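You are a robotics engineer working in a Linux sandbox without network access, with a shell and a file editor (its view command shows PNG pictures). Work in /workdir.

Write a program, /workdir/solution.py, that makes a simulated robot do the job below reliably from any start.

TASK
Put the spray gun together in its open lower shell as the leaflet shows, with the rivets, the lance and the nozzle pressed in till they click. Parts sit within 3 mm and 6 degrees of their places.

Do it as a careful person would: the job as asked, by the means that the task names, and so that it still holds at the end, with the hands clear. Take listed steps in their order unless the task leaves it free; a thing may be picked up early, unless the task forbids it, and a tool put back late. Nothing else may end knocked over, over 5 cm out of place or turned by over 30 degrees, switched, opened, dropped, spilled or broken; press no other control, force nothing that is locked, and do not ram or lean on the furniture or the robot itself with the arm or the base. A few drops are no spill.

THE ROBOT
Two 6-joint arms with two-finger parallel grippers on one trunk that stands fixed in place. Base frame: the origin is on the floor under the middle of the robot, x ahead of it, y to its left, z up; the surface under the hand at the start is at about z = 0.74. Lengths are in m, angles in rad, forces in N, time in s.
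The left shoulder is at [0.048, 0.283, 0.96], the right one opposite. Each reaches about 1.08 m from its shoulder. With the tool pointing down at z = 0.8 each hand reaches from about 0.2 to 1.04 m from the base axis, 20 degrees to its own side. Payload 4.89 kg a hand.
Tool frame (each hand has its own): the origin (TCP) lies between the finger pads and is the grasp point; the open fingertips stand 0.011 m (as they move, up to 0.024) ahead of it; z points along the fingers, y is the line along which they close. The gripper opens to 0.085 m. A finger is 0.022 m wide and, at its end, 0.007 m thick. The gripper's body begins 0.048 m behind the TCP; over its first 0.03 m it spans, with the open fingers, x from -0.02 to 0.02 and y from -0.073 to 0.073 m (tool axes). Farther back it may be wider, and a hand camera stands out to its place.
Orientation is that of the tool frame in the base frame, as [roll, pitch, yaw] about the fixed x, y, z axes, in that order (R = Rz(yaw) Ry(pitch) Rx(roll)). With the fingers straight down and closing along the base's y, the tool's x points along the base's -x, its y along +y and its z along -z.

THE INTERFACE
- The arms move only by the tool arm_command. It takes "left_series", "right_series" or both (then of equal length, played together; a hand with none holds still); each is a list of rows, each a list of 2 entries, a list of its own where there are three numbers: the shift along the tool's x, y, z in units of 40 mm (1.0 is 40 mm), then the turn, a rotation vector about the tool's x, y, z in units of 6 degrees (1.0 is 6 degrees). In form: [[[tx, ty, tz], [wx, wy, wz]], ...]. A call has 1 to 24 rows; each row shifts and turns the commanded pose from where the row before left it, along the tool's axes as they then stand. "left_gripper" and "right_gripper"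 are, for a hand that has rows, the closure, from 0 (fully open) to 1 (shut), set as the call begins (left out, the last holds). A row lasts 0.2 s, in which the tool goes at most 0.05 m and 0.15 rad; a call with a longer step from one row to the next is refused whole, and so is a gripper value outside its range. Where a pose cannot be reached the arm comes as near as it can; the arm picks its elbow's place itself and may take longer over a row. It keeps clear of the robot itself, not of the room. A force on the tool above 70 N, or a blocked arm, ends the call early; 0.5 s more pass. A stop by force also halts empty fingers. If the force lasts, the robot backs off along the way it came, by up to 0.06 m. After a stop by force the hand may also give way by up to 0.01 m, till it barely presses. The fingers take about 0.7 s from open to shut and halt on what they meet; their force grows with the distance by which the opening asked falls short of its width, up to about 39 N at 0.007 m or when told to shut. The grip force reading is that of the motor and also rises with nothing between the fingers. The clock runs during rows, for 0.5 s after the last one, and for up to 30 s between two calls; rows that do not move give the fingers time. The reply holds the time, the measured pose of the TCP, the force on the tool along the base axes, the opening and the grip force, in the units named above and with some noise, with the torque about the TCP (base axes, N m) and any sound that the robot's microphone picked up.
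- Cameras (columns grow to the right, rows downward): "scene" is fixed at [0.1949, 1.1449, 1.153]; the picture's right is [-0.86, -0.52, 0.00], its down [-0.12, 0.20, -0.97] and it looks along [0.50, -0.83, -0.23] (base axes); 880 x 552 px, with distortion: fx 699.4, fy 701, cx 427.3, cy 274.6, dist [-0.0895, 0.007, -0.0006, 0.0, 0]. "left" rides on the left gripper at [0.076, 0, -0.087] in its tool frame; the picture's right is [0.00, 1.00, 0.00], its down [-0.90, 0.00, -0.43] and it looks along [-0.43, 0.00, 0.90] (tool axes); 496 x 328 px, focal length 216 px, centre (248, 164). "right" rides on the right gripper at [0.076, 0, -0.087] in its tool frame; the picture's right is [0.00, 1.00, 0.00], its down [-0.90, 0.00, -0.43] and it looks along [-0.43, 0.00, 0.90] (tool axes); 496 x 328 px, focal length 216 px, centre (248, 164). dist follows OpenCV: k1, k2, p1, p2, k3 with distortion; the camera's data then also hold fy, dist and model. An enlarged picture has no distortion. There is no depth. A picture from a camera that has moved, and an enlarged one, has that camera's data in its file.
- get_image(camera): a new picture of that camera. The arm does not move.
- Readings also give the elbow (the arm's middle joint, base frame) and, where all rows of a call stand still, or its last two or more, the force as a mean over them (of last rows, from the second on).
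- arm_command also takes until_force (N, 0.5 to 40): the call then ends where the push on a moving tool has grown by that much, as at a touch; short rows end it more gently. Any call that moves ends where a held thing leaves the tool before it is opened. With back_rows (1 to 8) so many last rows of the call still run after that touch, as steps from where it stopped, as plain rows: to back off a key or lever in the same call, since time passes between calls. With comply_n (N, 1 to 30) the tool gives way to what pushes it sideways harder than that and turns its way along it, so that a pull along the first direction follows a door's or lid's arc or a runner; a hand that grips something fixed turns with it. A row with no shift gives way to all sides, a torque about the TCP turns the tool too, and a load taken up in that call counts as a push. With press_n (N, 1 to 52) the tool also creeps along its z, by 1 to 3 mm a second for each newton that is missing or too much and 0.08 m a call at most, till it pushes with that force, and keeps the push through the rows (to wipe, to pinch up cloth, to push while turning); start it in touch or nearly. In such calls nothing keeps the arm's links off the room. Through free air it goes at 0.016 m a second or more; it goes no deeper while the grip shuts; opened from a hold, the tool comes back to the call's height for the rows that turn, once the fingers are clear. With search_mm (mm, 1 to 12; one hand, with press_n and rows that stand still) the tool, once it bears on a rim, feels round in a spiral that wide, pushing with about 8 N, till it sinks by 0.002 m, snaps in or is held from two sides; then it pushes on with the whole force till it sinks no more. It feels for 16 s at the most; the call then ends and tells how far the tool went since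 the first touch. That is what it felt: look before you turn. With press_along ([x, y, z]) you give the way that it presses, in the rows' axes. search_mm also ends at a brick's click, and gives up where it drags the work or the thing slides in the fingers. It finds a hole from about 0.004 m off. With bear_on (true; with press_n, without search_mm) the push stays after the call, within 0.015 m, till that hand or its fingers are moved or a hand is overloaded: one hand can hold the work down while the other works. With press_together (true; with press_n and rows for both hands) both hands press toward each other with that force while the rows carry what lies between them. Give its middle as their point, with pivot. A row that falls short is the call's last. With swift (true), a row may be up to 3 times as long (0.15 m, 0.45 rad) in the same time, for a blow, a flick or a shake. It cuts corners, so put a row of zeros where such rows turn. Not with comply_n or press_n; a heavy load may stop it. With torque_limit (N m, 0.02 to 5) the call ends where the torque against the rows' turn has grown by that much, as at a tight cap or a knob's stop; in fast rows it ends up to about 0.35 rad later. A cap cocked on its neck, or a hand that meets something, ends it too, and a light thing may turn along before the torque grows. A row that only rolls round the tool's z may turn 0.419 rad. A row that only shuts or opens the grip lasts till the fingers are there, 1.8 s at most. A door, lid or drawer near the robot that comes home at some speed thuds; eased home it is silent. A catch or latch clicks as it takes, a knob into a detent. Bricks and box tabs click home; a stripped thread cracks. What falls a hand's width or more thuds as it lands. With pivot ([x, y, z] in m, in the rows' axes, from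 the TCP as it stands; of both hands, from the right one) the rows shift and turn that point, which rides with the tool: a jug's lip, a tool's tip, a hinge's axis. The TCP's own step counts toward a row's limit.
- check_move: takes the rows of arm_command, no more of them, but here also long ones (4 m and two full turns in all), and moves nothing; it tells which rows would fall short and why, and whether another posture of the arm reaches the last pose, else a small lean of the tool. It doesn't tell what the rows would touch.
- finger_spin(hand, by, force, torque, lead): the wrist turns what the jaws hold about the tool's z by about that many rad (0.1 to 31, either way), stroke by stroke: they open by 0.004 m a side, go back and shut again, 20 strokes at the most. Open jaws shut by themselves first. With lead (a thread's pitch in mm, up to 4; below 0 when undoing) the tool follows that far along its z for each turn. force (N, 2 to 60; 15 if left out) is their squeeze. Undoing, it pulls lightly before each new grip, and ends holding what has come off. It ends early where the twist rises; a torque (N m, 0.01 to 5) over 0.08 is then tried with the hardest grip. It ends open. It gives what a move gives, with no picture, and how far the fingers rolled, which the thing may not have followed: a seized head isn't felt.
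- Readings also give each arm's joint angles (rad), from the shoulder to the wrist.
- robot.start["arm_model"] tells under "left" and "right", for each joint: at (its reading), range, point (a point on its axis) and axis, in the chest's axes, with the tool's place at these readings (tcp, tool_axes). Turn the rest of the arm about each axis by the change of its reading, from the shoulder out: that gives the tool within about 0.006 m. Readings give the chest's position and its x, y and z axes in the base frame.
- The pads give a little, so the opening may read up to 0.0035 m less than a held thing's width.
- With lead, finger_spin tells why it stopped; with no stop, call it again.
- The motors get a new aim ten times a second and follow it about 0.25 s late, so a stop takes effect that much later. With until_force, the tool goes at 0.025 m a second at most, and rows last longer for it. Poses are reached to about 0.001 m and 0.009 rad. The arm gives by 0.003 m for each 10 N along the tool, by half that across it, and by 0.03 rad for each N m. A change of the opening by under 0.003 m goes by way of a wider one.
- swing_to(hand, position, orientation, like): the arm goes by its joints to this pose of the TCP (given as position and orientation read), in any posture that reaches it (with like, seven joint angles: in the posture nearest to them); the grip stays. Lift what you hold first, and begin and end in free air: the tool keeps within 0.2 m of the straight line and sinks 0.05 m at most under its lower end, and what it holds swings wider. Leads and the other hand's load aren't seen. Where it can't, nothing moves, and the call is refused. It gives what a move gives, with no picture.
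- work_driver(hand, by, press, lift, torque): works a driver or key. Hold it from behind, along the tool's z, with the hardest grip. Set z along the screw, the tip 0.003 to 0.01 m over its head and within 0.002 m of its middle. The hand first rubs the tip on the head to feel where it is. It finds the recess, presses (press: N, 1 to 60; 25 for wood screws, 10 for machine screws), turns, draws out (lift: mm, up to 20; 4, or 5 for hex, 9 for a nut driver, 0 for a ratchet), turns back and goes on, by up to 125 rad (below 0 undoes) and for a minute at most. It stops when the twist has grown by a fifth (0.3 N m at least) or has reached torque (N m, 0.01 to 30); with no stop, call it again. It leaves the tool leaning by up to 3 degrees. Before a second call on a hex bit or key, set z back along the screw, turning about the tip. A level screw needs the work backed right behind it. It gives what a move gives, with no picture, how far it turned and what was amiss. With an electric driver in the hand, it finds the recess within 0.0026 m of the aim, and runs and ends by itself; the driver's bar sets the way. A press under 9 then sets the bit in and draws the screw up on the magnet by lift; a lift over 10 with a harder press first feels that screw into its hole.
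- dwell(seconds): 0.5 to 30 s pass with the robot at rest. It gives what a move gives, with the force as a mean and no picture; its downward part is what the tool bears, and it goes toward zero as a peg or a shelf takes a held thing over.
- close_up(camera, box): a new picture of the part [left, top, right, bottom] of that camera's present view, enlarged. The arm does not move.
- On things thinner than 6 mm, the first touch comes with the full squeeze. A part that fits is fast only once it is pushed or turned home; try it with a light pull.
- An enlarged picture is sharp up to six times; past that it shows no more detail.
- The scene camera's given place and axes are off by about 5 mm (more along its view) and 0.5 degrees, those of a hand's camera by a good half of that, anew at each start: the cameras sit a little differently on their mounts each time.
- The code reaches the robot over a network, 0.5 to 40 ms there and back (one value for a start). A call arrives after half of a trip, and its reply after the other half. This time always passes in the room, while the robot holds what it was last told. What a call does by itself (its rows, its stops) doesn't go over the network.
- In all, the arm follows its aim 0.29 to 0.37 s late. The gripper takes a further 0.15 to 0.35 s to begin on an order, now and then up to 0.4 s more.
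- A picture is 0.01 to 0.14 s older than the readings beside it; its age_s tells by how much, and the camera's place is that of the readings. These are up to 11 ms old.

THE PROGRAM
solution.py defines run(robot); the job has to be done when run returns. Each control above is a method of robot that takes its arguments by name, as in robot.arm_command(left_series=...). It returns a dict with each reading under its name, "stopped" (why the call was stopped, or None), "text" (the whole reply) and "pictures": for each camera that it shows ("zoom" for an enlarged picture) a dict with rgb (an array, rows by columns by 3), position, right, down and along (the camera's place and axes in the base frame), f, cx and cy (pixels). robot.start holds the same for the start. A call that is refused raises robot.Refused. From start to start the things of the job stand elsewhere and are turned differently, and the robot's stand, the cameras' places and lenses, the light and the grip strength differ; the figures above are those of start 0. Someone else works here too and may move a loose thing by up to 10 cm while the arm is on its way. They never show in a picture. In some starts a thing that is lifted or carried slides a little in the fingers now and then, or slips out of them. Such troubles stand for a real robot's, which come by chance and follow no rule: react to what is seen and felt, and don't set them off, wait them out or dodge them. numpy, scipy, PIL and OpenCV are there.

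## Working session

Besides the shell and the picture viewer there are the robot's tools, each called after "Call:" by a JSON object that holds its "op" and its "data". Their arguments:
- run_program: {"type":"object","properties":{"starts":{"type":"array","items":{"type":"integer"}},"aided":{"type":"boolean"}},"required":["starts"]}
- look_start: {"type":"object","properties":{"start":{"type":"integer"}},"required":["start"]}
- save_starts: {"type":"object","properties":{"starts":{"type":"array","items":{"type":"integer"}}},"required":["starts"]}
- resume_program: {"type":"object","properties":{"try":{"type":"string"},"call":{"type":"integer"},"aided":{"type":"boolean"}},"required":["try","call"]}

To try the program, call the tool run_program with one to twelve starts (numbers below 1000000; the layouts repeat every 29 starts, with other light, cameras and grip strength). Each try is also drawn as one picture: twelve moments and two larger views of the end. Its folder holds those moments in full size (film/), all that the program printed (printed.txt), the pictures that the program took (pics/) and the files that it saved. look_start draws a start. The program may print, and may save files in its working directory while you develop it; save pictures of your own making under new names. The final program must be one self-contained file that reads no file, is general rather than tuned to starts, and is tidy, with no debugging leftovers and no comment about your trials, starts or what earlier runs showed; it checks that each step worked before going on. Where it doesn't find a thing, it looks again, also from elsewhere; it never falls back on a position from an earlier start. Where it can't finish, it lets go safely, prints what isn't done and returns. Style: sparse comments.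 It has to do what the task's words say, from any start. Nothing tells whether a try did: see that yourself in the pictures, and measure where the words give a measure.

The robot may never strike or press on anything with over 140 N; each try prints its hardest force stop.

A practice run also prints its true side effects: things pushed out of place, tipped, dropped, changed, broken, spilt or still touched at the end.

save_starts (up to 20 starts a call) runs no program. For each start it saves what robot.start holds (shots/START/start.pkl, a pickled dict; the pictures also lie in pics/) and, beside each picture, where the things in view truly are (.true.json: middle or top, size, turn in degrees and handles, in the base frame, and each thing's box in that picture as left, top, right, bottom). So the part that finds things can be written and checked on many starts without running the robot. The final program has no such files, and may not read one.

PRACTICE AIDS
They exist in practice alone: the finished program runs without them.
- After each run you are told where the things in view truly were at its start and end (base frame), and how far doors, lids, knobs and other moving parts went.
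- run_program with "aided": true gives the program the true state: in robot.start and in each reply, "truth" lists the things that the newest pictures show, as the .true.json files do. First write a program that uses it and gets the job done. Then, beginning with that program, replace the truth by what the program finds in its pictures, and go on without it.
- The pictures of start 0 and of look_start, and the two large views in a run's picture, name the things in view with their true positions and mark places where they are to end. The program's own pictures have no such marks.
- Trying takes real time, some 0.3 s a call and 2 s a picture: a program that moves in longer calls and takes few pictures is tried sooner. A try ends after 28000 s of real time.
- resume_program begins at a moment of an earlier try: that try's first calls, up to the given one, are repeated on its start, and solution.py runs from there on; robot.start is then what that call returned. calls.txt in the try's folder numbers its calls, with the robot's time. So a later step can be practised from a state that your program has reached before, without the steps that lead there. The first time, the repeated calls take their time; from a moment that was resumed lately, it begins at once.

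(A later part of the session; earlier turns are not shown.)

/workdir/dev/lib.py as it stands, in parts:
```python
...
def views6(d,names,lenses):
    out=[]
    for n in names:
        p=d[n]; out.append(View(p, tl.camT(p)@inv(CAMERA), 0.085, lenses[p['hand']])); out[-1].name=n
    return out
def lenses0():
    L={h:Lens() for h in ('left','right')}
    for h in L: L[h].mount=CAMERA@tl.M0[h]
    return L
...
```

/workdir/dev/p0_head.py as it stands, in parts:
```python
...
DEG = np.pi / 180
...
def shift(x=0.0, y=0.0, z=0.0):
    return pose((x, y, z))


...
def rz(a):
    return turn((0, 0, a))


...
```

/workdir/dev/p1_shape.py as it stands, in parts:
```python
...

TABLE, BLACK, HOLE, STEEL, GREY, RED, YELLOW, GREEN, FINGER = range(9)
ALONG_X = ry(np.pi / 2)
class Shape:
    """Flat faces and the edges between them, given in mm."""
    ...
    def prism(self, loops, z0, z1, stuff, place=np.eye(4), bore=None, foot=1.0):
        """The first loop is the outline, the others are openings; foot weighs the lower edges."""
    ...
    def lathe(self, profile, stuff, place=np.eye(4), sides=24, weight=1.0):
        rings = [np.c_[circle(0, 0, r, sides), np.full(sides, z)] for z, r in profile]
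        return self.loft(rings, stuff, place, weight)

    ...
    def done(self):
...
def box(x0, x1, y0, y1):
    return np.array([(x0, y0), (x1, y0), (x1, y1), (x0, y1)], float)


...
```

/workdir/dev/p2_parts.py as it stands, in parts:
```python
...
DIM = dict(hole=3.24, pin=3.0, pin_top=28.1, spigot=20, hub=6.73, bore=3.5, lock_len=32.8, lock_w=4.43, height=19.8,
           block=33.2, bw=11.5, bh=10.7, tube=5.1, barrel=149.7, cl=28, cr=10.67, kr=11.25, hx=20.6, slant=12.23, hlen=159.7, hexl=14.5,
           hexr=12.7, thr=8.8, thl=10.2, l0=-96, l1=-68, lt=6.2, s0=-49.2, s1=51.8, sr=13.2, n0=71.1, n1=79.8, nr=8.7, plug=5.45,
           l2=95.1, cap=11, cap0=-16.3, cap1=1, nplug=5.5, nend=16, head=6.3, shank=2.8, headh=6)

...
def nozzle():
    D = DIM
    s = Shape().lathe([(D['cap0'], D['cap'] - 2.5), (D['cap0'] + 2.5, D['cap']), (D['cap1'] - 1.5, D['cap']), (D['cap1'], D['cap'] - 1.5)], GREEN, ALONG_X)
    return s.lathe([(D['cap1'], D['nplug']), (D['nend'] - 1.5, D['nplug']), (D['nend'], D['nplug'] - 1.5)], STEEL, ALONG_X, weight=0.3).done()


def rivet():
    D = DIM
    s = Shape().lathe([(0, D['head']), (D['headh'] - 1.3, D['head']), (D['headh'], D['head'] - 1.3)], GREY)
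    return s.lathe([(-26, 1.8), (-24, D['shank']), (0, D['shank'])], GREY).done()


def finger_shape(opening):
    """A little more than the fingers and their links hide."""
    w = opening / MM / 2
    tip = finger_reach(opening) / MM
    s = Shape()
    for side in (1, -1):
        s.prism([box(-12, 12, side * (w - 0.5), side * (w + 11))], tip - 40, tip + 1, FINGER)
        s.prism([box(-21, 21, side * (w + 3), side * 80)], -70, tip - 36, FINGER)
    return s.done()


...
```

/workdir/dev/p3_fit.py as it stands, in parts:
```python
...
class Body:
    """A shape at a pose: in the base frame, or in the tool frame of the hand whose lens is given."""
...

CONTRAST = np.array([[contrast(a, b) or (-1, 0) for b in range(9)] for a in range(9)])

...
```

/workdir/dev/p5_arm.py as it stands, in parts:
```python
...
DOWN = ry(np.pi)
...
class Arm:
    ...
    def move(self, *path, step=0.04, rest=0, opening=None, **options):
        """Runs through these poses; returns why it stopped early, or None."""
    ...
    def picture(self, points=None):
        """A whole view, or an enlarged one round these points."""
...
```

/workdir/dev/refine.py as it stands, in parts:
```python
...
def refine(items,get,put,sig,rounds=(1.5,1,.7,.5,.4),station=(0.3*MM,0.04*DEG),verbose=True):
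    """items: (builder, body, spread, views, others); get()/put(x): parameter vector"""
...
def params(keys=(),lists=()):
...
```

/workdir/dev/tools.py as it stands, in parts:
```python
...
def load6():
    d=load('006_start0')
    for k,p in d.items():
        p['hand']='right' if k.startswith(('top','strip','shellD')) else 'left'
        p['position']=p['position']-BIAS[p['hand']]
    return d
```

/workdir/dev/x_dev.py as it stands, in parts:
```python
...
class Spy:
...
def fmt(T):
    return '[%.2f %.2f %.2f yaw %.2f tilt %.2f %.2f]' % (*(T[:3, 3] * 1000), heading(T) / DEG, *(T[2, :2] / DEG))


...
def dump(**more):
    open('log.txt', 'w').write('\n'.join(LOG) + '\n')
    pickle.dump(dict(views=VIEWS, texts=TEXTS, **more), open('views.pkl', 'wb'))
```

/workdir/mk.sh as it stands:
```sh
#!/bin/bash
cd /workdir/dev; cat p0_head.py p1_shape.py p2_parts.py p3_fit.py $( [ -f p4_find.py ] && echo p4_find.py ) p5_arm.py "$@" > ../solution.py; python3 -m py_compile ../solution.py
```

View /workdir/pics/s1.png

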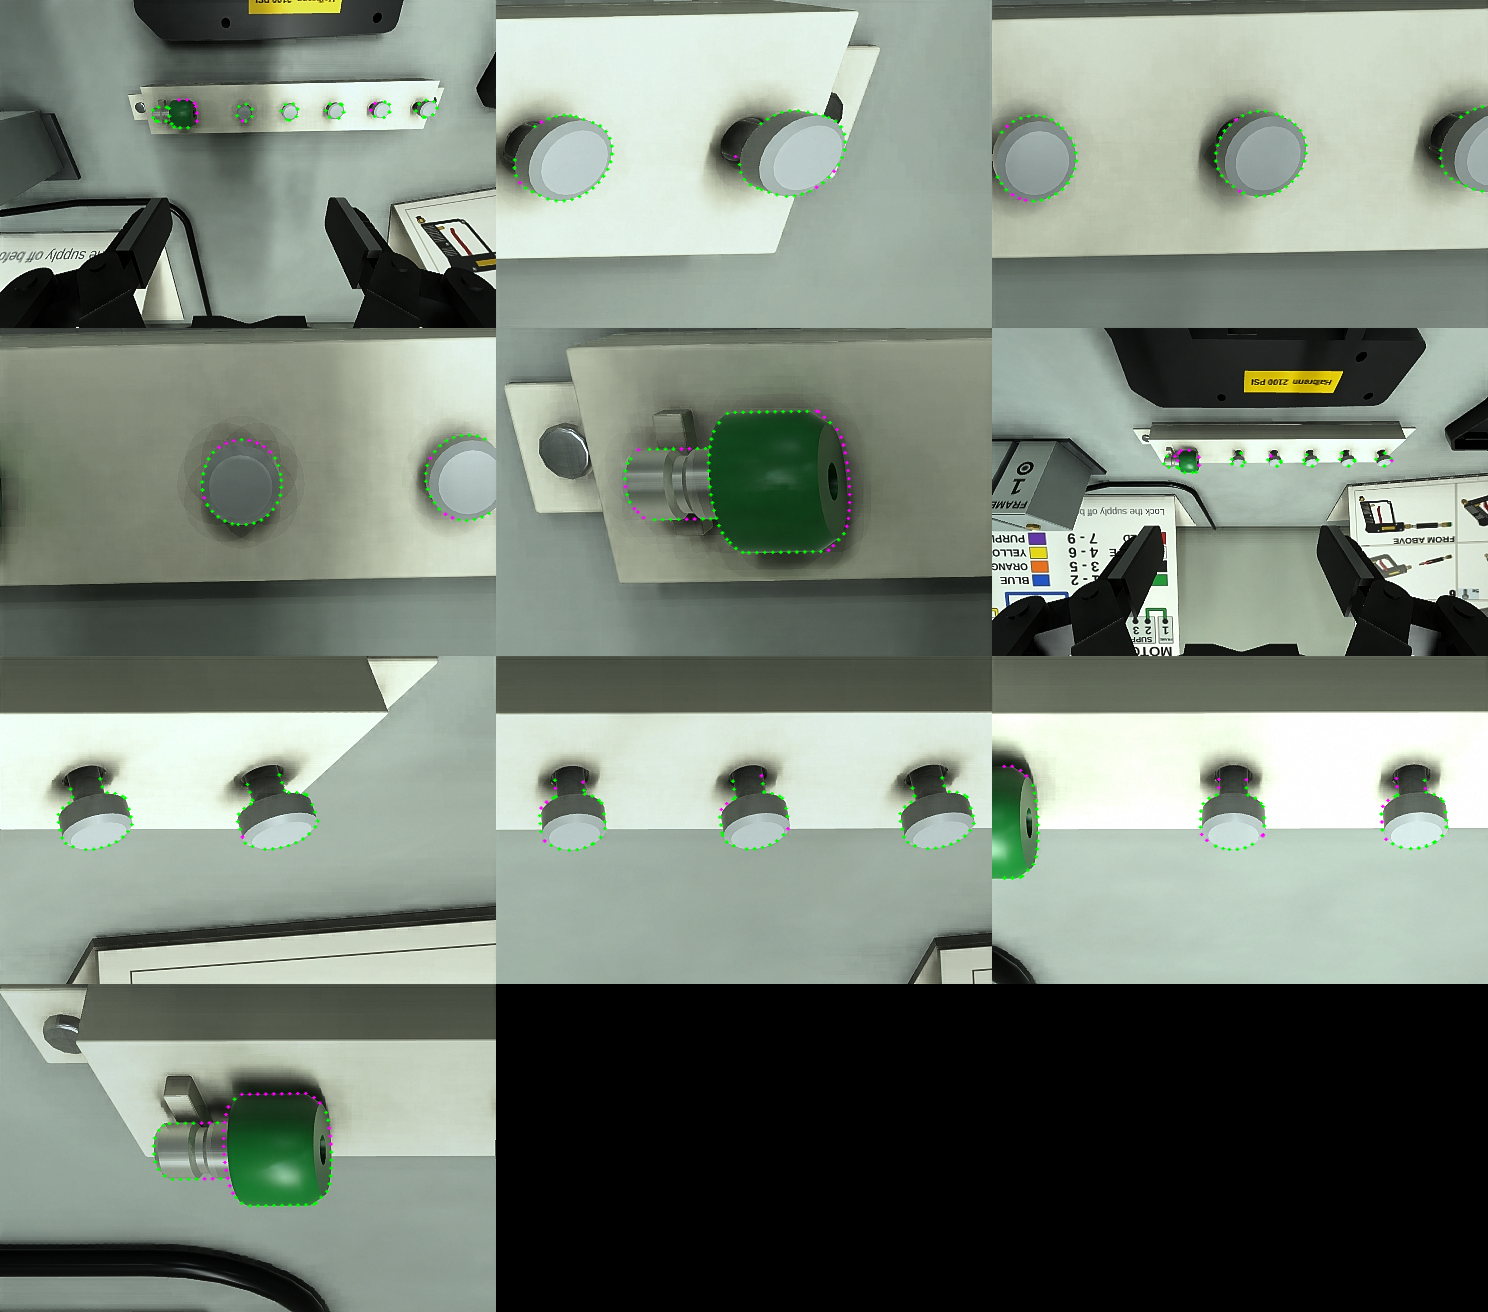

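```bash
cd /workdir; python3 - <<'E'
s=open('dev/p2_parts.py').read()
s=s.replace("""    s = Shape().lathe([(D['cap0'], D['cap'] - 2.5), (D['cap0'] + 2.5, D['cap']), (D['cap1'] - 1.5, D['cap']), (D['cap1'], D['cap'] - 1.5)], GREEN, ALONG_X)""",
"""    s = Shape().lathe([(D['cap0'], D['capf']), (D['cap0'] + D['ch0'], D['cap']), (D['cap1'] - D['ch1'], D['cap']), (D['cap1'], D['capb'])], GREEN, ALONG_X)""")
s=s.replace("headh=6)","headh=6, capf=8.5, ch0=3, ch1=1.5, capb=9.5, r0=-125, r1=125, rw=18, rh=22)")
s=s.replace("def finger_shape","""def rack():
    D = DIM
    return Shape().prism([box(D['r0'], D['r1'], -D['rw'], D['rw'])], 0, D['rh'], WHITE, foot=0).done()


def finger_shape""")
open('dev/p2_parts.py','w').write(s)
s=open('dev/p1_shape.py').read()
s=s.replace("GREEN, FINGER = range(9)","GREEN, WHITE, FINGER = range(10)")
open('dev/p1_shape.py','w').write(s)
s=open('dev/p3_fit.py').read()
s=s.replace("for b in range(9)] for a in range(9)]","for b in range(FINGER + 1)] for a in range(FINGER + 1)]")
open('dev/p3_fit.py','w').write(s)
E
cat > /tmp/a.py <<'E'
exec(open('/workdir/dev/refine.py').read())
d=tl.load6(); L=lenses0()
V=views6(d,[k for k in d if k.startswith(('strip'))],L)
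nz=Body(nozzle(),shift(.93,-.338,.773)@rz(-90*DEG))
rv=[Body(rivet(),shift(.93,-.137-.036*i,.770)) for i in range(5)]
rk=Body(rack(),shift(.93,-.235,.74)@rz(-90*DEG))
get,put,show=params('cap cap0 cap1 capf ch0 ch1 capb nplug nend head headh shank r0 r1 rw rh'.split())
x,s=refine([(nozzle,nz,np.array([.002,.002,.0002,1e-4,1e-3,.03]),V,[rk]),(rack,rk,np.array([1e-5,.002,1e-5,1e-5,1e-5,.01]),V,[nz]+rv)]+[(rivet,r,np.array([.002,.002,.0003,1e-4,1e-4,1e-4]),V,[rk]) for r in rv],get,put,1.,rounds=(3,2,1.5,1,1,.7,.5)); show(); print(s.round(2)); print(fmt(nz.T),fmt(rk.T),*[fmt(r.T) for r in rv],sep='\n')
E
python3 /tmp/a.py
cat > dev/e8.py <<'E'

class Cell:
    def __init__(s, robot):
        s.robot = robot; s.latest = robot.start
        s.left, s.right = Arm(s, 'left'), Arm(s, 'right')

def tiles(arm):
    robot = arm.cell.robot
    arm.picture()

def run(robot):
    c = Cell(Spy(robot)); L, R = c.left, c.right
    try:
        L.picture(); R.picture()
        L.move(shift(.74, .27, 1.06) @ DOWN, rest=3); L.picture()
        R.move(shift(.77, -.2, 1.06) @ DOWN, rest=3); R.picture()
        R.move(shift(.6, -.35, 1.0) @ DOWN)
        L.move(shift(.76, .05, 1.06) @ DOWN, rest=3); L.picture()
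    finally:
        dump()
E
./mk.sh x_dev.py e8.py
```

```text
3 median err mm 0.551
2 median err mm 0.064
1.5 median err mm 0.043
1 median err mm 0.033
1 median err mm 0.029
0.7 median err mm 0.028
0.5 median err mm 0.028
stripA [ 0.08 -0.02  0.08  0.   -0.    0.  ]
stripA_2 [ 0.12  0.02  0.09 -0.    0.01  0.  ]
stripB [-0.2   0.1  -0.13 -0.01 -0.01 -0.  ]
{'cap': 10.91, 'cap0': -15.92, 'cap1': 0.37, 'capf': 8.87, 'ch0': 2.99, 'ch1': 1.09, 'capb': 9.88, 'nplug': 5.51, 'nend': 16.25, 'head': 6.28, 'headh': 5.75, 'shank': 2.84, 'r0': -124.91, 'r1': 124.85, 'rw': 18.81, 'rh': 21.67}
[0.11 0.58 0.6  0.42 0.44 0.52 0.61 0.17 0.61 0.04 0.14 0.08 0.64 0.59
 0.13 0.17]
  930.07  -337.59   772.83  yaw  -90.12 tilt 0.00 0.00
  930.97  -235.00   740.00  yaw  -89.91 tilt 0.00 0.00
  929.78  -136.97   770.14  yaw    0.00 tilt -0.00 0.00
  929.85  -173.01   770.13  yaw    0.00 tilt -0.00 0.00
  929.92  -209.07   770.11  yaw    0.00 tilt -0.00 0.00
  929.96  -245.09   770.15  yaw    0.00 tilt 0.00 0.00
  930.04  -281.11   770.16  yaw    0.00 tilt -0.00 0.00
```

Call:
{"op": "run_program", "data": {"starts": [1,2,3,7,9,10,14,16,18,22,23,27], "aided": true}}

```text
start 1: the program ran to its end; ended at 9 s after 9 calls; force stops 0; side effects: none; picture: runs/011_start1/film.png
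truly, at the start (base frame, m): lower gun shell middle [0.815, 0.02, 0.754], turned -102.0 degrees; gun valve pipe middle [0.769, 0.322, 0.751], turned 97.0 degrees; gun trigger middle [0.683, 0.18, 0.75], turned -99.0 degrees; trigger lock middle [0.791, 0.324, 0.75], turned -113.0 degrees; top gun shell middle [0.768, -0.231, 0.748], turned -89.0 degrees; push rivet middle [0.93, -0.137, 0.76], turned 180.0 degrees; push rivet middle [0.93, -0.173, 0.76], turned 180.0 degrees; push rivet middle [0.93, -0.209, 0.76], turned 180.0 degrees; push rivet middle [0.93, -0.245, 0.76], turned 180.0 degrees; push rivet middle [0.93, -0.281, 0.76], turned 180.0 degrees; short lance middle [0.665, 0.048, 0.751], turned 20.0 degrees; lance nozzle middle [0.93, -0.338, 0.773], turned -167.0 degrees; black lead middle [0.693, -0.436, 0.743]; black plug middle [0.78, -0.415, 0.746], turned -90.0 degrees; black plug middle [0.78, -0.457, 0.746], turned -90.0 degrees; red lead middle [0.697, -0.53, 0.743]
truly, at the end (base frame, m): lower gun shell middle [0.815, 0.02, 0.754], turned -102.0 degrees; gun valve pipe middle [0.769, 0.322, 0.751], turned 97.0 degrees; gun trigger middle [0.683, 0.18, 0.75], turned -99.0 degrees; trigger lock middle [0.791, 0.324, 0.75], turned -113.0 degrees; top gun shell middle [0.768, -0.231, 0.748], turned -89.0 degrees; push rivet middle [0.93, -0.137, 0.76], turned 180.0 degrees; push rivet middle [0.93, -0.173, 0.76], turned 180.0 degrees; push rivet middle [0.93, -0.209, 0.76], turned 180.0 degrees; push rivet middle [0.93, -0.245, 0.76], turned 180.0 degrees; push rivet middle [0.93, -0.281, 0.76], turned 180.0 degrees; short lance middle [0.665, 0.048, 0.751], turned 20.0 degrees; lance nozzle middle [0.93, -0.338, 0.773], turned -167.0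 degrees; black lead middle [0.693, -0.436, 0.743]; black plug middle [0.78, -0.415, 0.746], turned -90.0 degrees; black plug middle [0.78, -0.457, 0.746], turned -90.0 degrees; red lead middle [0.697, -0.53, 0.743]

start 2: the program ran to its end; ended at 9 s after 9 calls; force stops 0; side effects: none; picture: runs/011_start2/film.png
truly, at the start (base frame, m): lower gun shell middle [0.822, 0.034, 0.754], turned -93.0 degrees; gun valve pipe middle [0.754, 0.344, 0.751], turned 97.0 degrees; gun trigger middle [0.818, 0.19, 0.75], turned -80.0 degrees; trigger lock middle [0.677, 0.373, 0.75], turned -88.0 degrees; top gun shell middle [0.723, -0.236, 0.748], turned -95.0 degrees; push rivet middle [0.93, -0.137, 0.76], turned 180.0 degrees; push rivet middle [0.93, -0.173, 0.76], turned 180.0 degrees; push rivet middle [0.93, -0.209, 0.76], turned 180.0 degrees; push rivet middle [0.93, -0.245, 0.76], turned 180.0 degrees; push rivet middle [0.93, -0.281, 0.76], turned 180.0 degrees; short lance middle [0.67, 0.059, 0.751], turned 6.0 degrees; lance nozzle middle [0.93, -0.338, 0.773], turned -167.0 degrees; black lead middle [0.693, -0.436, 0.743]; black plug middle [0.78, -0.415, 0.746], turned -90.0 degrees; black plug middle [0.78, -0.457, 0.746], turned -90.0 degrees; red plug middle [0.784, -0.509, 0.746], turned -90.0 degrees
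truly, at the end (base frame, m): lower gun shell middle [0.822, 0.034, 0.754], turned -93.0 degrees; gun valve pipe middle [0.754, 0.344, 0.751], turned 97.0 degrees; gun trigger middle [0.818, 0.19, 0.75], turned -80.0 degrees; trigger lock middle [0.677, 0.373, 0.75], turned -88.0 degrees; top gun shell middle [0.723, -0.236, 0.748], turned -95.0 degrees; push rivet middle [0.93, -0.137, 0.76], turned 180.0 degrees; push rivet middle [0.93, -0.173, 0.76], turned 180.0 degrees; push rivet middle [0.93, -0.209, 0.76], turned 180.0 degrees; push rivet middle [0.93, -0.245, 0.76], turned 180.0 degrees; push rivet middle [0.93, -0.281, 0.76], turned 180.0 degrees; short lance middle [0.67, 0.059, 0.751], turned 6.0 degrees; lance nozzle middle [0.93, -0.338, 0.773], turned -167.0 degrees; black lead middle [0.693, -0.436, 0.743]; black plug middle [0.78, -0.415, 0.746], turned -90.0 degrees; black plug middle [0.78, -0.457, 0.746], turned -90.0 degrees; red lead middle [0.697, -0.53, 0.743]

start 3: the program ran to its end; ended at 9 s after 9 calls; force stops 0; side effects: none; picture: runs/011_start3/film.png
truly, at the start (base frame, m): lower gun shell middle [0.898, 0.009, 0.754], turned -92.0 degrees; gun valve pipe middle [0.818, 0.294, 0.751], turned 106.0 degrees; gun trigger middle [0.824, 0.259, 0.75], turned -54.0 degrees; trigger lock middle [0.636, 0.326, 0.75], turned -121.0 degrees; top gun shell middle [0.722, -0.269, 0.748], turned -86.0 degrees; push rivet middle [0.93, -0.137, 0.76], turned 180.0 degrees; push rivet middle [0.93, -0.173, 0.76], turned 180.0 degrees; push rivet middle [0.93, -0.209, 0.76], turned 180.0 degrees; push rivet middle [0.93, -0.245, 0.76], turned 180.0 degrees; push rivet middle [0.93, -0.281, 0.76], turned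 180.0 degrees; short lance middle [0.667, 0.013, 0.751], turned -14.0 degrees; lance nozzle middle [0.93, -0.338, 0.773], turned -167.0 degrees; black lead middle [0.693, -0.436, 0.743]; black plug middle [0.78, -0.415, 0.746], turned -90.0 degrees; black plug middle [0.78, -0.457, 0.746], turned -90.0 degrees; red lead middle [0.697, -0.53, 0.743]
truly, at the end (base frame, m): lower gun shell middle [0.898, 0.009, 0.754], turned -92.0 degrees; gun valve pipe middle [0.818, 0.294, 0.751], turned 106.0 degrees; gun trigger middle [0.824, 0.259, 0.75], turned -54.0 degrees; trigger lock middle [0.636, 0.326, 0.75], turned -121.0 degrees; top gun shell middle [0.722, -0.269, 0.748], turned -86.0 degrees; push rivet middle [0.93, -0.137, 0.76], turned 180.0 degrees; push rivet middle [0.93, -0.173, 0.76], turned 180.0 degrees; push rivet middle [0.93, -0.209, 0.76], turned 180.0 degrees; push rivet middle [0.93, -0.245, 0.76], turned 180.0 degrees; push rivet middle [0.93, -0.281, 0.76], turned 180.0 degrees; short lance middle [0.667, 0.013, 0.751], turned -14.0 degrees; lance nozzle middle [0.93, -0.338, 0.773], turned -167.0 degrees; black lead middle [0.693, -0.436, 0.743]; black plug middle [0.78, -0.415, 0.746], turned -90.0 degrees; black plug middle [0.78, -0.457, 0.746], turned -90.0 degrees; red lead middle [0.697, -0.53, 0.743]

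start 7: the program ran to its end; ended at 8 s after 9 calls; force stops 0; side effects: none; picture: runs/011_start7/film.png
truly, at the start (base frame, m): lower gun shell middle [0.838, 0.026, 0.754], turned -85.0 degrees; gun valve pipe middle [0.786, 0.331, 0.751], turned 86.0 degrees; gun trigger middle [0.702, 0.197, 0.75], turned -60.0 degrees; trigger lock middle [0.704, 0.338, 0.75], turned -77.0 degrees; top gun shell middle [0.774, -0.234, 0.748], turned -82.0 degrees; push rivet middle [0.93, -0.137, 0.76], turned 180.0 degrees; push rivet middle [0.93, -0.173, 0.76], turned 180.0 degrees; push rivet middle [0.93, -0.209, 0.76], turned 180.0 degrees; push rivet middle [0.93, -0.245, 0.76], turned 180.0 degrees; push rivet middle [0.93, -0.281, 0.76], turned 180.0 degrees; short lance middle [0.685, 0.033, 0.751], turned 3.0 degrees; lance nozzle middle [0.93, -0.338, 0.773], turned -167.0 degrees; black lead middle [0.693, -0.436, 0.743]; black plug middle [0.78, -0.415, 0.746], turned -90.0 degrees; black plug middle [0.78, -0.457, 0.746], turned -90.0 degrees; red lead middle [0.697, -0.53, 0.743]
truly, at the end (base frame, m): lower gun shell middle [0.838, 0.026, 0.754], turned -85.0 degrees; gun valve pipe middle [0.786, 0.331, 0.751], turned 86.0 degrees; gun trigger middle [0.702, 0.197, 0.75], turned -60.0 degrees; trigger lock middle [0.704, 0.338, 0.75], turned -77.0 degrees; top gun shell middle [0.774, -0.234, 0.748], turned -82.0 degrees; push rivet middle [0.93, -0.137, 0.76], turned 180.0 degrees; push rivet middle [0.93, -0.173, 0.76], turned 180.0 degrees; push rivet middle [0.93, -0.209, 0.76], turned 180.0 degrees; push rivet middle [0.93, -0.245, 0.76], turned 180.0 degrees; push rivet middle [0.93, -0.281, 0.76], turned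 180.0 degrees; short lance middle [0.685, 0.033, 0.751], turned 3.0 degrees; lance nozzle middle [0.93, -0.338, 0.773], turned -167.0 degrees; black lead middle [0.693, -0.436, 0.743]; black plug middle [0.78, -0.415, 0.746], turned -90.0 degrees; black plug middle [0.78, -0.457, 0.746], turned -90.0 degrees; red lead middle [0.697, -0.53, 0.743]

start 9: the program ran to its end; ended at 9 s after 9 calls; force stops 0; side effects: none; picture: runs/011_start9/film.png
truly, at the start (base frame, m): lower gun shell middle [0.839, 0.044, 0.754], turned -93.0 degrees; gun valve pipe middle [0.723, 0.306, 0.751], turned 106.0 degrees; gun trigger middle [0.668, 0.299, 0.75], turned -72.0 degrees; trigger lock middle [0.829, 0.366, 0.75], turned -77.0 degrees; top gun shell middle [0.734, -0.224, 0.748], turned -112.0 degrees; push rivet middle [0.93, -0.137, 0.76], turned 180.0 degrees; push rivet middle [0.93, -0.173, 0.76], turned 180.0 degrees; push rivet middle [0.93, -0.209, 0.76], turned 180.0 degrees; push rivet middle [0.93, -0.245, 0.76], turned 180.0 degrees; push rivet middle [0.93, -0.281, 0.76], turned 180.0 degrees; short lance middle [0.634, 0.068, 0.751], turned 8.0 degrees; lance nozzle middle [0.93, -0.338, 0.773], turned -167.0 degrees; black lead middle [0.693, -0.436, 0.743]; black plug middle [0.78, -0.415, 0.746], turned -90.0 degrees; black plug middle [0.78, -0.457, 0.746], turned -90.0 degrees
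truly, at the end (base frame, m): lower gun shell middle [0.839, 0.044, 0.754], turned -93.0 degrees; gun valve pipe middle [0.723, 0.306, 0.751], turned 106.0 degrees; gun trigger middle [0.668, 0.299, 0.75], turned -72.0 degrees; trigger lock middle [0.829, 0.366, 0.75], turned -77.0 degrees; top gun shell middle [0.734, -0.224, 0.748], turned -112.0 degrees; push rivet middle [0.93, -0.137, 0.76], turned 180.0 degrees; push rivet middle [0.93, -0.173, 0.76], turned 180.0 degrees; push rivet middle [0.93, -0.209, 0.76], turned 180.0 degrees; push rivet middle [0.93, -0.245, 0.76], turned 180.0 degrees; push rivet middle [0.93, -0.281, 0.76], turned 180.0 degrees; short lance middle [0.634, 0.068, 0.751], turned 8.0 degrees; lance nozzle middle [0.93, -0.338, 0.773], turned -167.0 degrees; black lead middle [0.693, -0.436, 0.743]; black plug middle [0.78, -0.415, 0.746], turned -90.0 degrees; black plug middle [0.78, -0.457, 0.746], turned -90.0 degrees; red lead middle [0.697, -0.53, 0.743]

start 10: the program ran to its end; ended at 11 s after 9 calls; force stops 0; side effects: none; picture: runs/011_start10/film.png
truly, at the start (base frame, m): lower gun shell middle [0.869, 0.046, 0.754], turned -106.0 degrees; gun valve pipe middle [0.808, 0.35, 0.751], turned 99.0 degrees; gun trigger middle [0.824, 0.202, 0.75], turned -89.0 degrees; trigger lock middle [0.822, 0.295, 0.75], turned -100.0 degrees; top gun shell middle [0.799, -0.24, 0.748], turned -92.0 degrees; push rivet middle [0.93, -0.137, 0.76], turned 180.0 degrees; push rivet middle [0.93, -0.173, 0.76], turned 180.0 degrees; push rivet middle [0.93, -0.209, 0.76], turned 180.0 degrees; push rivet middle [0.93, -0.245, 0.76], turned 180.0 degrees; push rivet middle [0.93, -0.281, 0.76], turned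 180.0 degrees; short lance middle [0.634, -0.057, 0.751], turned 21.0 degrees; lance nozzle middle [0.93, -0.338, 0.773], turned -167.0 degrees; green lead middle [0.701, -0.624, 0.743]; red lead middle [0.697, -0.53, 0.743]
truly, at the end (base frame, m): lower gun shell middle [0.869, 0.046, 0.754], turned -106.0 degrees; gun valve pipe middle [0.808, 0.35, 0.751], turned 99.0 degrees; gun trigger middle [0.824, 0.202, 0.75], turned -89.0 degrees; trigger lock middle [0.822, 0.295, 0.75], turned -100.0 degrees; top gun shell middle [0.799, -0.24, 0.748], turned -92.0 degrees; push rivet middle [0.93, -0.137, 0.76], turned 180.0 degrees; push rivet middle [0.93, -0.173, 0.76], turned 180.0 degrees; push rivet middle [0.93, -0.209, 0.76], turned 180.0 degrees; push rivet middle [0.93, -0.245, 0.76], turned 180.0 degrees; push rivet middle [0.93, -0.281, 0.76], turned 180.0 degrees; short lance middle [0.634, -0.057, 0.751], turned 21.0 degrees; lance nozzle middle [0.93, -0.338, 0.773], turned -167.0 degrees; black lead middle [0.693, -0.436, 0.743]; black plug middle [0.78, -0.415, 0.746], turned -90.0 degrees; black plug middle [0.78, -0.457, 0.746], turned -90.0 degrees; red lead middle [0.697, -0.53, 0.743]

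start 14: the program ran to its end; ended at 9 s after 9 calls; force stops 0; side effects: none; picture: runs/011_start14/film.png
truly, at the start (base frame, m): lower gun shell middle [0.892, 0.019, 0.754], turned -78.0 degrees; gun valve pipe middle [0.731, 0.297, 0.751], turned 99.0 degrees; gun trigger middle [0.671, 0.151, 0.75], turned -96.0 degrees; trigger lock middle [0.667, 0.26, 0.75], turned -72.0 degrees; top gun shell middle [0.748, -0.258, 0.748], turned -94.0 degrees; push rivet middle [0.93, -0.137, 0.76], turned 180.0 degrees; push rivet middle [0.93, -0.173, 0.76], turned 180.0 degrees; push rivet middle [0.93, -0.209, 0.76], turned 180.0 degrees; push rivet middle [0.93, -0.245, 0.76], turned 180.0 degrees; push rivet middle [0.93, -0.281, 0.76], turned 180.0 degrees; short lance middle [0.704, 0.0, 0.751], turned 9.0 degrees; lance nozzle middle [0.93, -0.338, 0.773], turned -167.0 degrees; black lead middle [0.693, -0.436, 0.743]
truly, at the end (base frame, m): lower gun shell middle [0.892, 0.019, 0.754], turned -78.0 degrees; gun valve pipe middle [0.731, 0.297, 0.751], turned 99.0 degrees; gun trigger middle [0.671, 0.151, 0.75], turned -96.0 degrees; trigger lock middle [0.667, 0.26, 0.75], turned -72.0 degrees; top gun shell middle [0.748, -0.258, 0.748], turned -94.0 degrees; push rivet middle [0.93, -0.137, 0.76], turned 180.0 degrees; push rivet middle [0.93, -0.173, 0.76], turned 180.0 degrees; push rivet middle [0.93, -0.209, 0.76], turned 180.0 degrees; push rivet middle [0.93, -0.245, 0.76], turned 180.0 degrees; push rivet middle [0.93, -0.281, 0.76], turned 180.0 degrees; short lance middle [0.704, 0.0, 0.751], turned 9.0 degrees; lance nozzle middle [0.93, -0.338, 0.773], turned -167.0 degrees; black lead middle [0.693,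 -0.436, 0.743]; black plug middle [0.78, -0.415, 0.746], turned -90.0 degrees; black plug middle [0.78, -0.457, 0.746], turned -90.0 degrees; red lead middle [0.697, -0.53, 0.743]

start 16: the program ran to its end; ended at 9 s after 9 calls; force stops 0; side effects: none; picture: runs/011_start16/film.png
truly, at the start (base frame, m): lower gun shell middle [0.861, 0.042, 0.754], turned -82.0 degrees; gun valve pipe middle [0.719, 0.332, 0.751], turned 113.0 degrees; gun trigger middle [0.739, 0.281, 0.75], turned -49.0 degrees; trigger lock middle [0.829, 0.415, 0.75], turned -91.0 degrees; top gun shell middle [0.755, -0.253, 0.748], turned -91.0 degrees; push rivet middle [0.93, -0.137, 0.76], turned 180.0 degrees; push rivet middle [0.93, -0.173, 0.76], turned 180.0 degrees; push rivet middle [0.93, -0.209, 0.76], turned 180.0 degrees; push rivet middle [0.93, -0.245, 0.76], turned 180.0 degrees; push rivet middle [0.93, -0.281, 0.76], turned 180.0 degrees; short lance middle [0.699, 0.049, 0.751], turned 30.0 degrees; lance nozzle middle [0.93, -0.338, 0.773], turned -167.0 degrees; black lead middle [0.693, -0.436, 0.743]; black plug middle [0.78, -0.415, 0.746], turned -90.0 degrees; black plug middle [0.78, -0.457, 0.746], turned -90.0 degrees; red lead middle [0.697, -0.53, 0.743]
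truly, at the end (base frame, m): lower gun shell middle [0.861, 0.042, 0.754], turned -82.0 degrees; gun valve pipe middle [0.719, 0.332, 0.751], turned 113.0 degrees; gun trigger middle [0.739, 0.281, 0.75], turned -49.0 degrees; trigger lock middle [0.829, 0.415, 0.75], turned -91.0 degrees; top gun shell middle [0.755, -0.253, 0.748], turned -91.0 degrees; push rivet middle [0.93, -0.137, 0.76], turned 180.0 degrees; push rivet middle [0.93, -0.173, 0.76], turned 180.0 degrees; push rivet middle [0.93, -0.209, 0.76], turned 180.0 degrees; push rivet middle [0.93, -0.245, 0.76], turned 180.0 degrees; push rivet middle [0.93, -0.281, 0.76], turned 180.0 degrees; short lance middle [0.699, 0.049, 0.751], turned 30.0 degrees; lance nozzle middle [0.93, -0.338, 0.773], turned -167.0 degrees; black lead middle [0.693, -0.436, 0.743]; black plug middle [0.78, -0.415, 0.746], turned -90.0 degrees; black plug middle [0.78, -0.457, 0.746], turned -90.0 degrees; red lead middle [0.697, -0.53, 0.743]

start 18: the program ran to its end; ended at 10 s after 9 calls; force stops 0; side effects: none; picture: runs/011_start18/film.png
truly, at the start (base frame, m): lower gun shell middle [0.8, 0.02, 0.754], turned -84.0 degrees; gun valve pipe middle [0.787, 0.302, 0.751], turned 109.0 degrees; gun trigger middle [0.8, 0.236, 0.75], turned -90.0 degrees; trigger lock middle [0.693, 0.242, 0.75], turned -67.0 degrees; top gun shell middle [0.76, -0.262, 0.748], turned -69.0 degrees; push rivet middle [0.93, -0.137, 0.76], turned 180.0 degrees; push rivet middle [0.93, -0.173, 0.76], turned 180.0 degrees; push rivet middle [0.93, -0.209, 0.76], turned 180.0 degrees; push rivet middle [0.93, -0.245, 0.76], turned 180.0 degrees; push rivet middle [0.93, -0.281, 0.76], turned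 180.0 degrees; short lance middle [0.622, -0.018, 0.751], turned 14.0 degrees; lance nozzle middle [0.93, -0.338, 0.773], turned -167.0 degrees; black lead middle [0.693, -0.436, 0.743]; black plug middle [0.78, -0.415, 0.746], turned -90.0 degrees; black plug middle [0.78, -0.457, 0.746], turned -90.0 degrees; red lead middle [0.697, -0.53, 0.743]
truly, at the end (base frame, m): lower gun shell middle [0.8, 0.02, 0.754], turned -84.0 degrees; gun valve pipe middle [0.787, 0.302, 0.751], turned 109.0 degrees; gun trigger middle [0.8, 0.236, 0.75], turned -90.0 degrees; trigger lock middle [0.693, 0.242, 0.75], turned -67.0 degrees; top gun shell middle [0.76, -0.262, 0.748], turned -69.0 degrees; push rivet middle [0.93, -0.137, 0.76], turned 180.0 degrees; push rivet middle [0.93, -0.173, 0.76], turned 180.0 degrees; push rivet middle [0.93, -0.209, 0.76], turned 180.0 degrees; push rivet middle [0.93, -0.245, 0.76], turned 180.0 degrees; push rivet middle [0.93, -0.281, 0.76], turned 180.0 degrees; short lance middle [0.622, -0.018, 0.751], turned 14.0 degrees; lance nozzle middle [0.93, -0.338, 0.773], turned -167.0 degrees; black lead middle [0.693, -0.436, 0.743]; black plug middle [0.78, -0.415, 0.746], turned -90.0 degrees; black plug middle [0.78, -0.457, 0.746], turned -90.0 degrees; red lead middle [0.697, -0.53, 0.743]

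start 22: the program ran to its end; ended at 10 s after 9 calls; force stops 0; side effects: none; picture: runs/011_start22/film.png
truly, at the start (base frame, m): lower gun shell middle [0.84, 0.01, 0.754], turned -89.0 degrees; gun valve pipe middle [0.758, 0.269, 0.751], turned 105.0 degrees; gun trigger middle [0.677, 0.224, 0.75], turned -53.0 degrees; trigger lock middle [0.79, 0.349, 0.75], turned -70.0 degrees; top gun shell middle [0.742, -0.248, 0.748], turned -78.0 degrees; push rivet middle [0.93, -0.137, 0.76], turned 180.0 degrees; push rivet middle [0.93, -0.173, 0.76], turned 180.0 degrees; push rivet middle [0.93, -0.209, 0.76], turned 180.0 degrees; push rivet middle [0.93, -0.245, 0.76], turned 180.0 degrees; push rivet middle [0.93, -0.281, 0.76], turned 180.0 degrees; short lance middle [0.671, -0.017, 0.751], turned -13.0 degrees; lance nozzle middle [0.93, -0.338, 0.773], turned -167.0 degrees; black lead middle [0.693, -0.436, 0.743]; black plug middle [0.78, -0.415, 0.746], turned -90.0 degrees; red lead middle [0.697, -0.53, 0.743]; black plug middle [0.78, -0.457, 0.746], turned -90.0 degrees
truly, at the end (base frame, m): lower gun shell middle [0.84, 0.01, 0.754], turned -89.0 degrees; gun valve pipe middle [0.758, 0.269, 0.751], turned 105.0 degrees; gun trigger middle [0.677, 0.224, 0.75], turned -53.0 degrees; trigger lock middle [0.79, 0.349, 0.75], turned -70.0 degrees; top gun shell middle [0.742, -0.248, 0.748], turned -78.0 degrees; push rivet middle [0.93, -0.137, 0.76], turned 180.0 degrees; push rivet middle [0.93, -0.173, 0.76], turned 180.0 degrees; push rivet middle [0.93, -0.209, 0.76], turned 180.0 degrees; push rivet middle [0.93, -0.245, 0.76], turned 180.0 degrees; push rivet middle [0.93, -0.281, 0.76], turned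 180.0 degrees; short lance middle [0.671, -0.017, 0.751], turned -13.0 degrees; lance nozzle middle [0.93, -0.338, 0.773], turned -167.0 degrees; black lead middle [0.693, -0.436, 0.743]; black plug middle [0.78, -0.415, 0.746], turned -90.0 degrees; black plug middle [0.78, -0.457, 0.746], turned -90.0 degrees; red lead middle [0.697, -0.53, 0.743]

start 23: the program ran to its end; ended at 9 s after 9 calls; force stops 0; side effects: none; picture: runs/011_start23/film.png
truly, at the start (base frame, m): lower gun shell middle [0.844, 0.035, 0.754], turned -77.0 degrees; gun valve pipe middle [0.854, 0.325, 0.751], turned 119.0 degrees; gun trigger middle [0.699, 0.279, 0.75], turned -124.0 degrees; trigger lock middle [0.663, 0.406, 0.75], turned -102.0 degrees; top gun shell middle [0.729, -0.256, 0.748], turned -86.0 degrees; push rivet middle [0.93, -0.137, 0.76], turned 180.0 degrees; push rivet middle [0.93, -0.173, 0.76], turned 180.0 degrees; push rivet middle [0.93, -0.209, 0.76], turned 180.0 degrees; push rivet middle [0.93, -0.245, 0.76], turned 180.0 degrees; push rivet middle [0.93, -0.281, 0.76], turned 180.0 degrees; short lance middle [0.655, 0.089, 0.751], turned 30.0 degrees; lance nozzle middle [0.93, -0.338, 0.773], turned -167.0 degrees; black lead middle [0.693, -0.436, 0.743]; black plug middle [0.78, -0.415, 0.746], turned -90.0 degrees; black plug middle [0.78, -0.457, 0.746], turned -90.0 degrees; red lead middle [0.697, -0.53, 0.743]
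truly, at the end (base frame, m): lower gun shell middle [0.844, 0.035, 0.754], turned -77.0 degrees; gun valve pipe middle [0.854, 0.325, 0.751], turned 119.0 degrees; gun trigger middle [0.699, 0.279, 0.75], turned -124.0 degrees; trigger lock middle [0.663, 0.406, 0.75], turned -102.0 degrees; top gun shell middle [0.729, -0.256, 0.748], turned -86.0 degrees; push rivet middle [0.93, -0.137, 0.76], turned 180.0 degrees; push rivet middle [0.93, -0.173, 0.76], turned 180.0 degrees; push rivet middle [0.93, -0.209, 0.76], turned 180.0 degrees; push rivet middle [0.93, -0.245, 0.76], turned 180.0 degrees; push rivet middle [0.93, -0.281, 0.76], turned 180.0 degrees; short lance middle [0.655, 0.089, 0.751], turned 30.0 degrees; lance nozzle middle [0.93, -0.338, 0.773], turned -167.0 degrees; black lead middle [0.693, -0.436, 0.743]; black plug middle [0.78, -0.415, 0.746], turned -90.0 degrees; black plug middle [0.78, -0.457, 0.746], turned -90.0 degrees; red lead middle [0.697, -0.53, 0.743]

start 27: the program ran to its end; ended at 11 s after 9 calls; force stops 0; side effects: none; picture: runs/011_start27/film.png
truly, at the start (base frame, m): lower gun shell middle [0.853, 0.022, 0.754], turned -84.0 degrees; gun valve pipe middle [0.833, 0.311, 0.751], turned 82.0 degrees; gun trigger middle [0.698, 0.32, 0.75], turned -90.0 degrees; trigger lock middle [0.714, 0.392, 0.75], turned -132.0 degrees; top gun shell middle [0.781, -0.267, 0.748], turned -89.0 degrees; push rivet middle [0.93, -0.137, 0.76], turned 180.0 degrees; push rivet middle [0.93, -0.173, 0.76], turned 180.0 degrees; push rivet middle [0.93, -0.209, 0.76], turned 180.0 degrees; push rivet middle [0.93, -0.245, 0.76], turned 180.0 degrees; push rivet middle [0.93, -0.281, 0.76],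 turned 180.0 degrees; short lance middle [0.645, 0.105, 0.751], turned 25.0 degrees; lance nozzle middle [0.93, -0.338, 0.773], turned -167.0 degrees; green lead middle [0.701, -0.624, 0.743]; red lead middle [0.697, -0.53, 0.743]
truly, at the end (base frame, m): lower gun shell middle [0.853, 0.022, 0.754], turned -84.0 degrees; gun valve pipe middle [0.833, 0.311, 0.751], turned 82.0 degrees; gun trigger middle [0.698, 0.32, 0.75], turned -90.0 degrees; trigger lock middle [0.714, 0.392, 0.75], turned -132.0 degrees; top gun shell middle [0.781, -0.267, 0.748], turned -89.0 degrees; push rivet middle [0.93, -0.137, 0.76], turned 180.0 degrees; push rivet middle [0.93, -0.173, 0.76], turned 180.0 degrees; push rivet middle [0.93, -0.209, 0.76], turned 180.0 degrees; push rivet middle [0.93, -0.245, 0.76], turned 180.0 degrees; push rivet middle [0.93, -0.281, 0.76], turned 180.0 degrees; short lance middle [0.645, 0.105, 0.751], turned 25.0 degrees; lance nozzle middle [0.93, -0.338, 0.773], turned -167.0 degrees; black lead middle [0.693, -0.436, 0.743]; black plug middle [0.78, -0.415, 0.746], turned -90.0 degrees; black plug middle [0.78, -0.457, 0.746], turned -90.0 degrees; red lead middle [0.697, -0.53, 0.743]
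```

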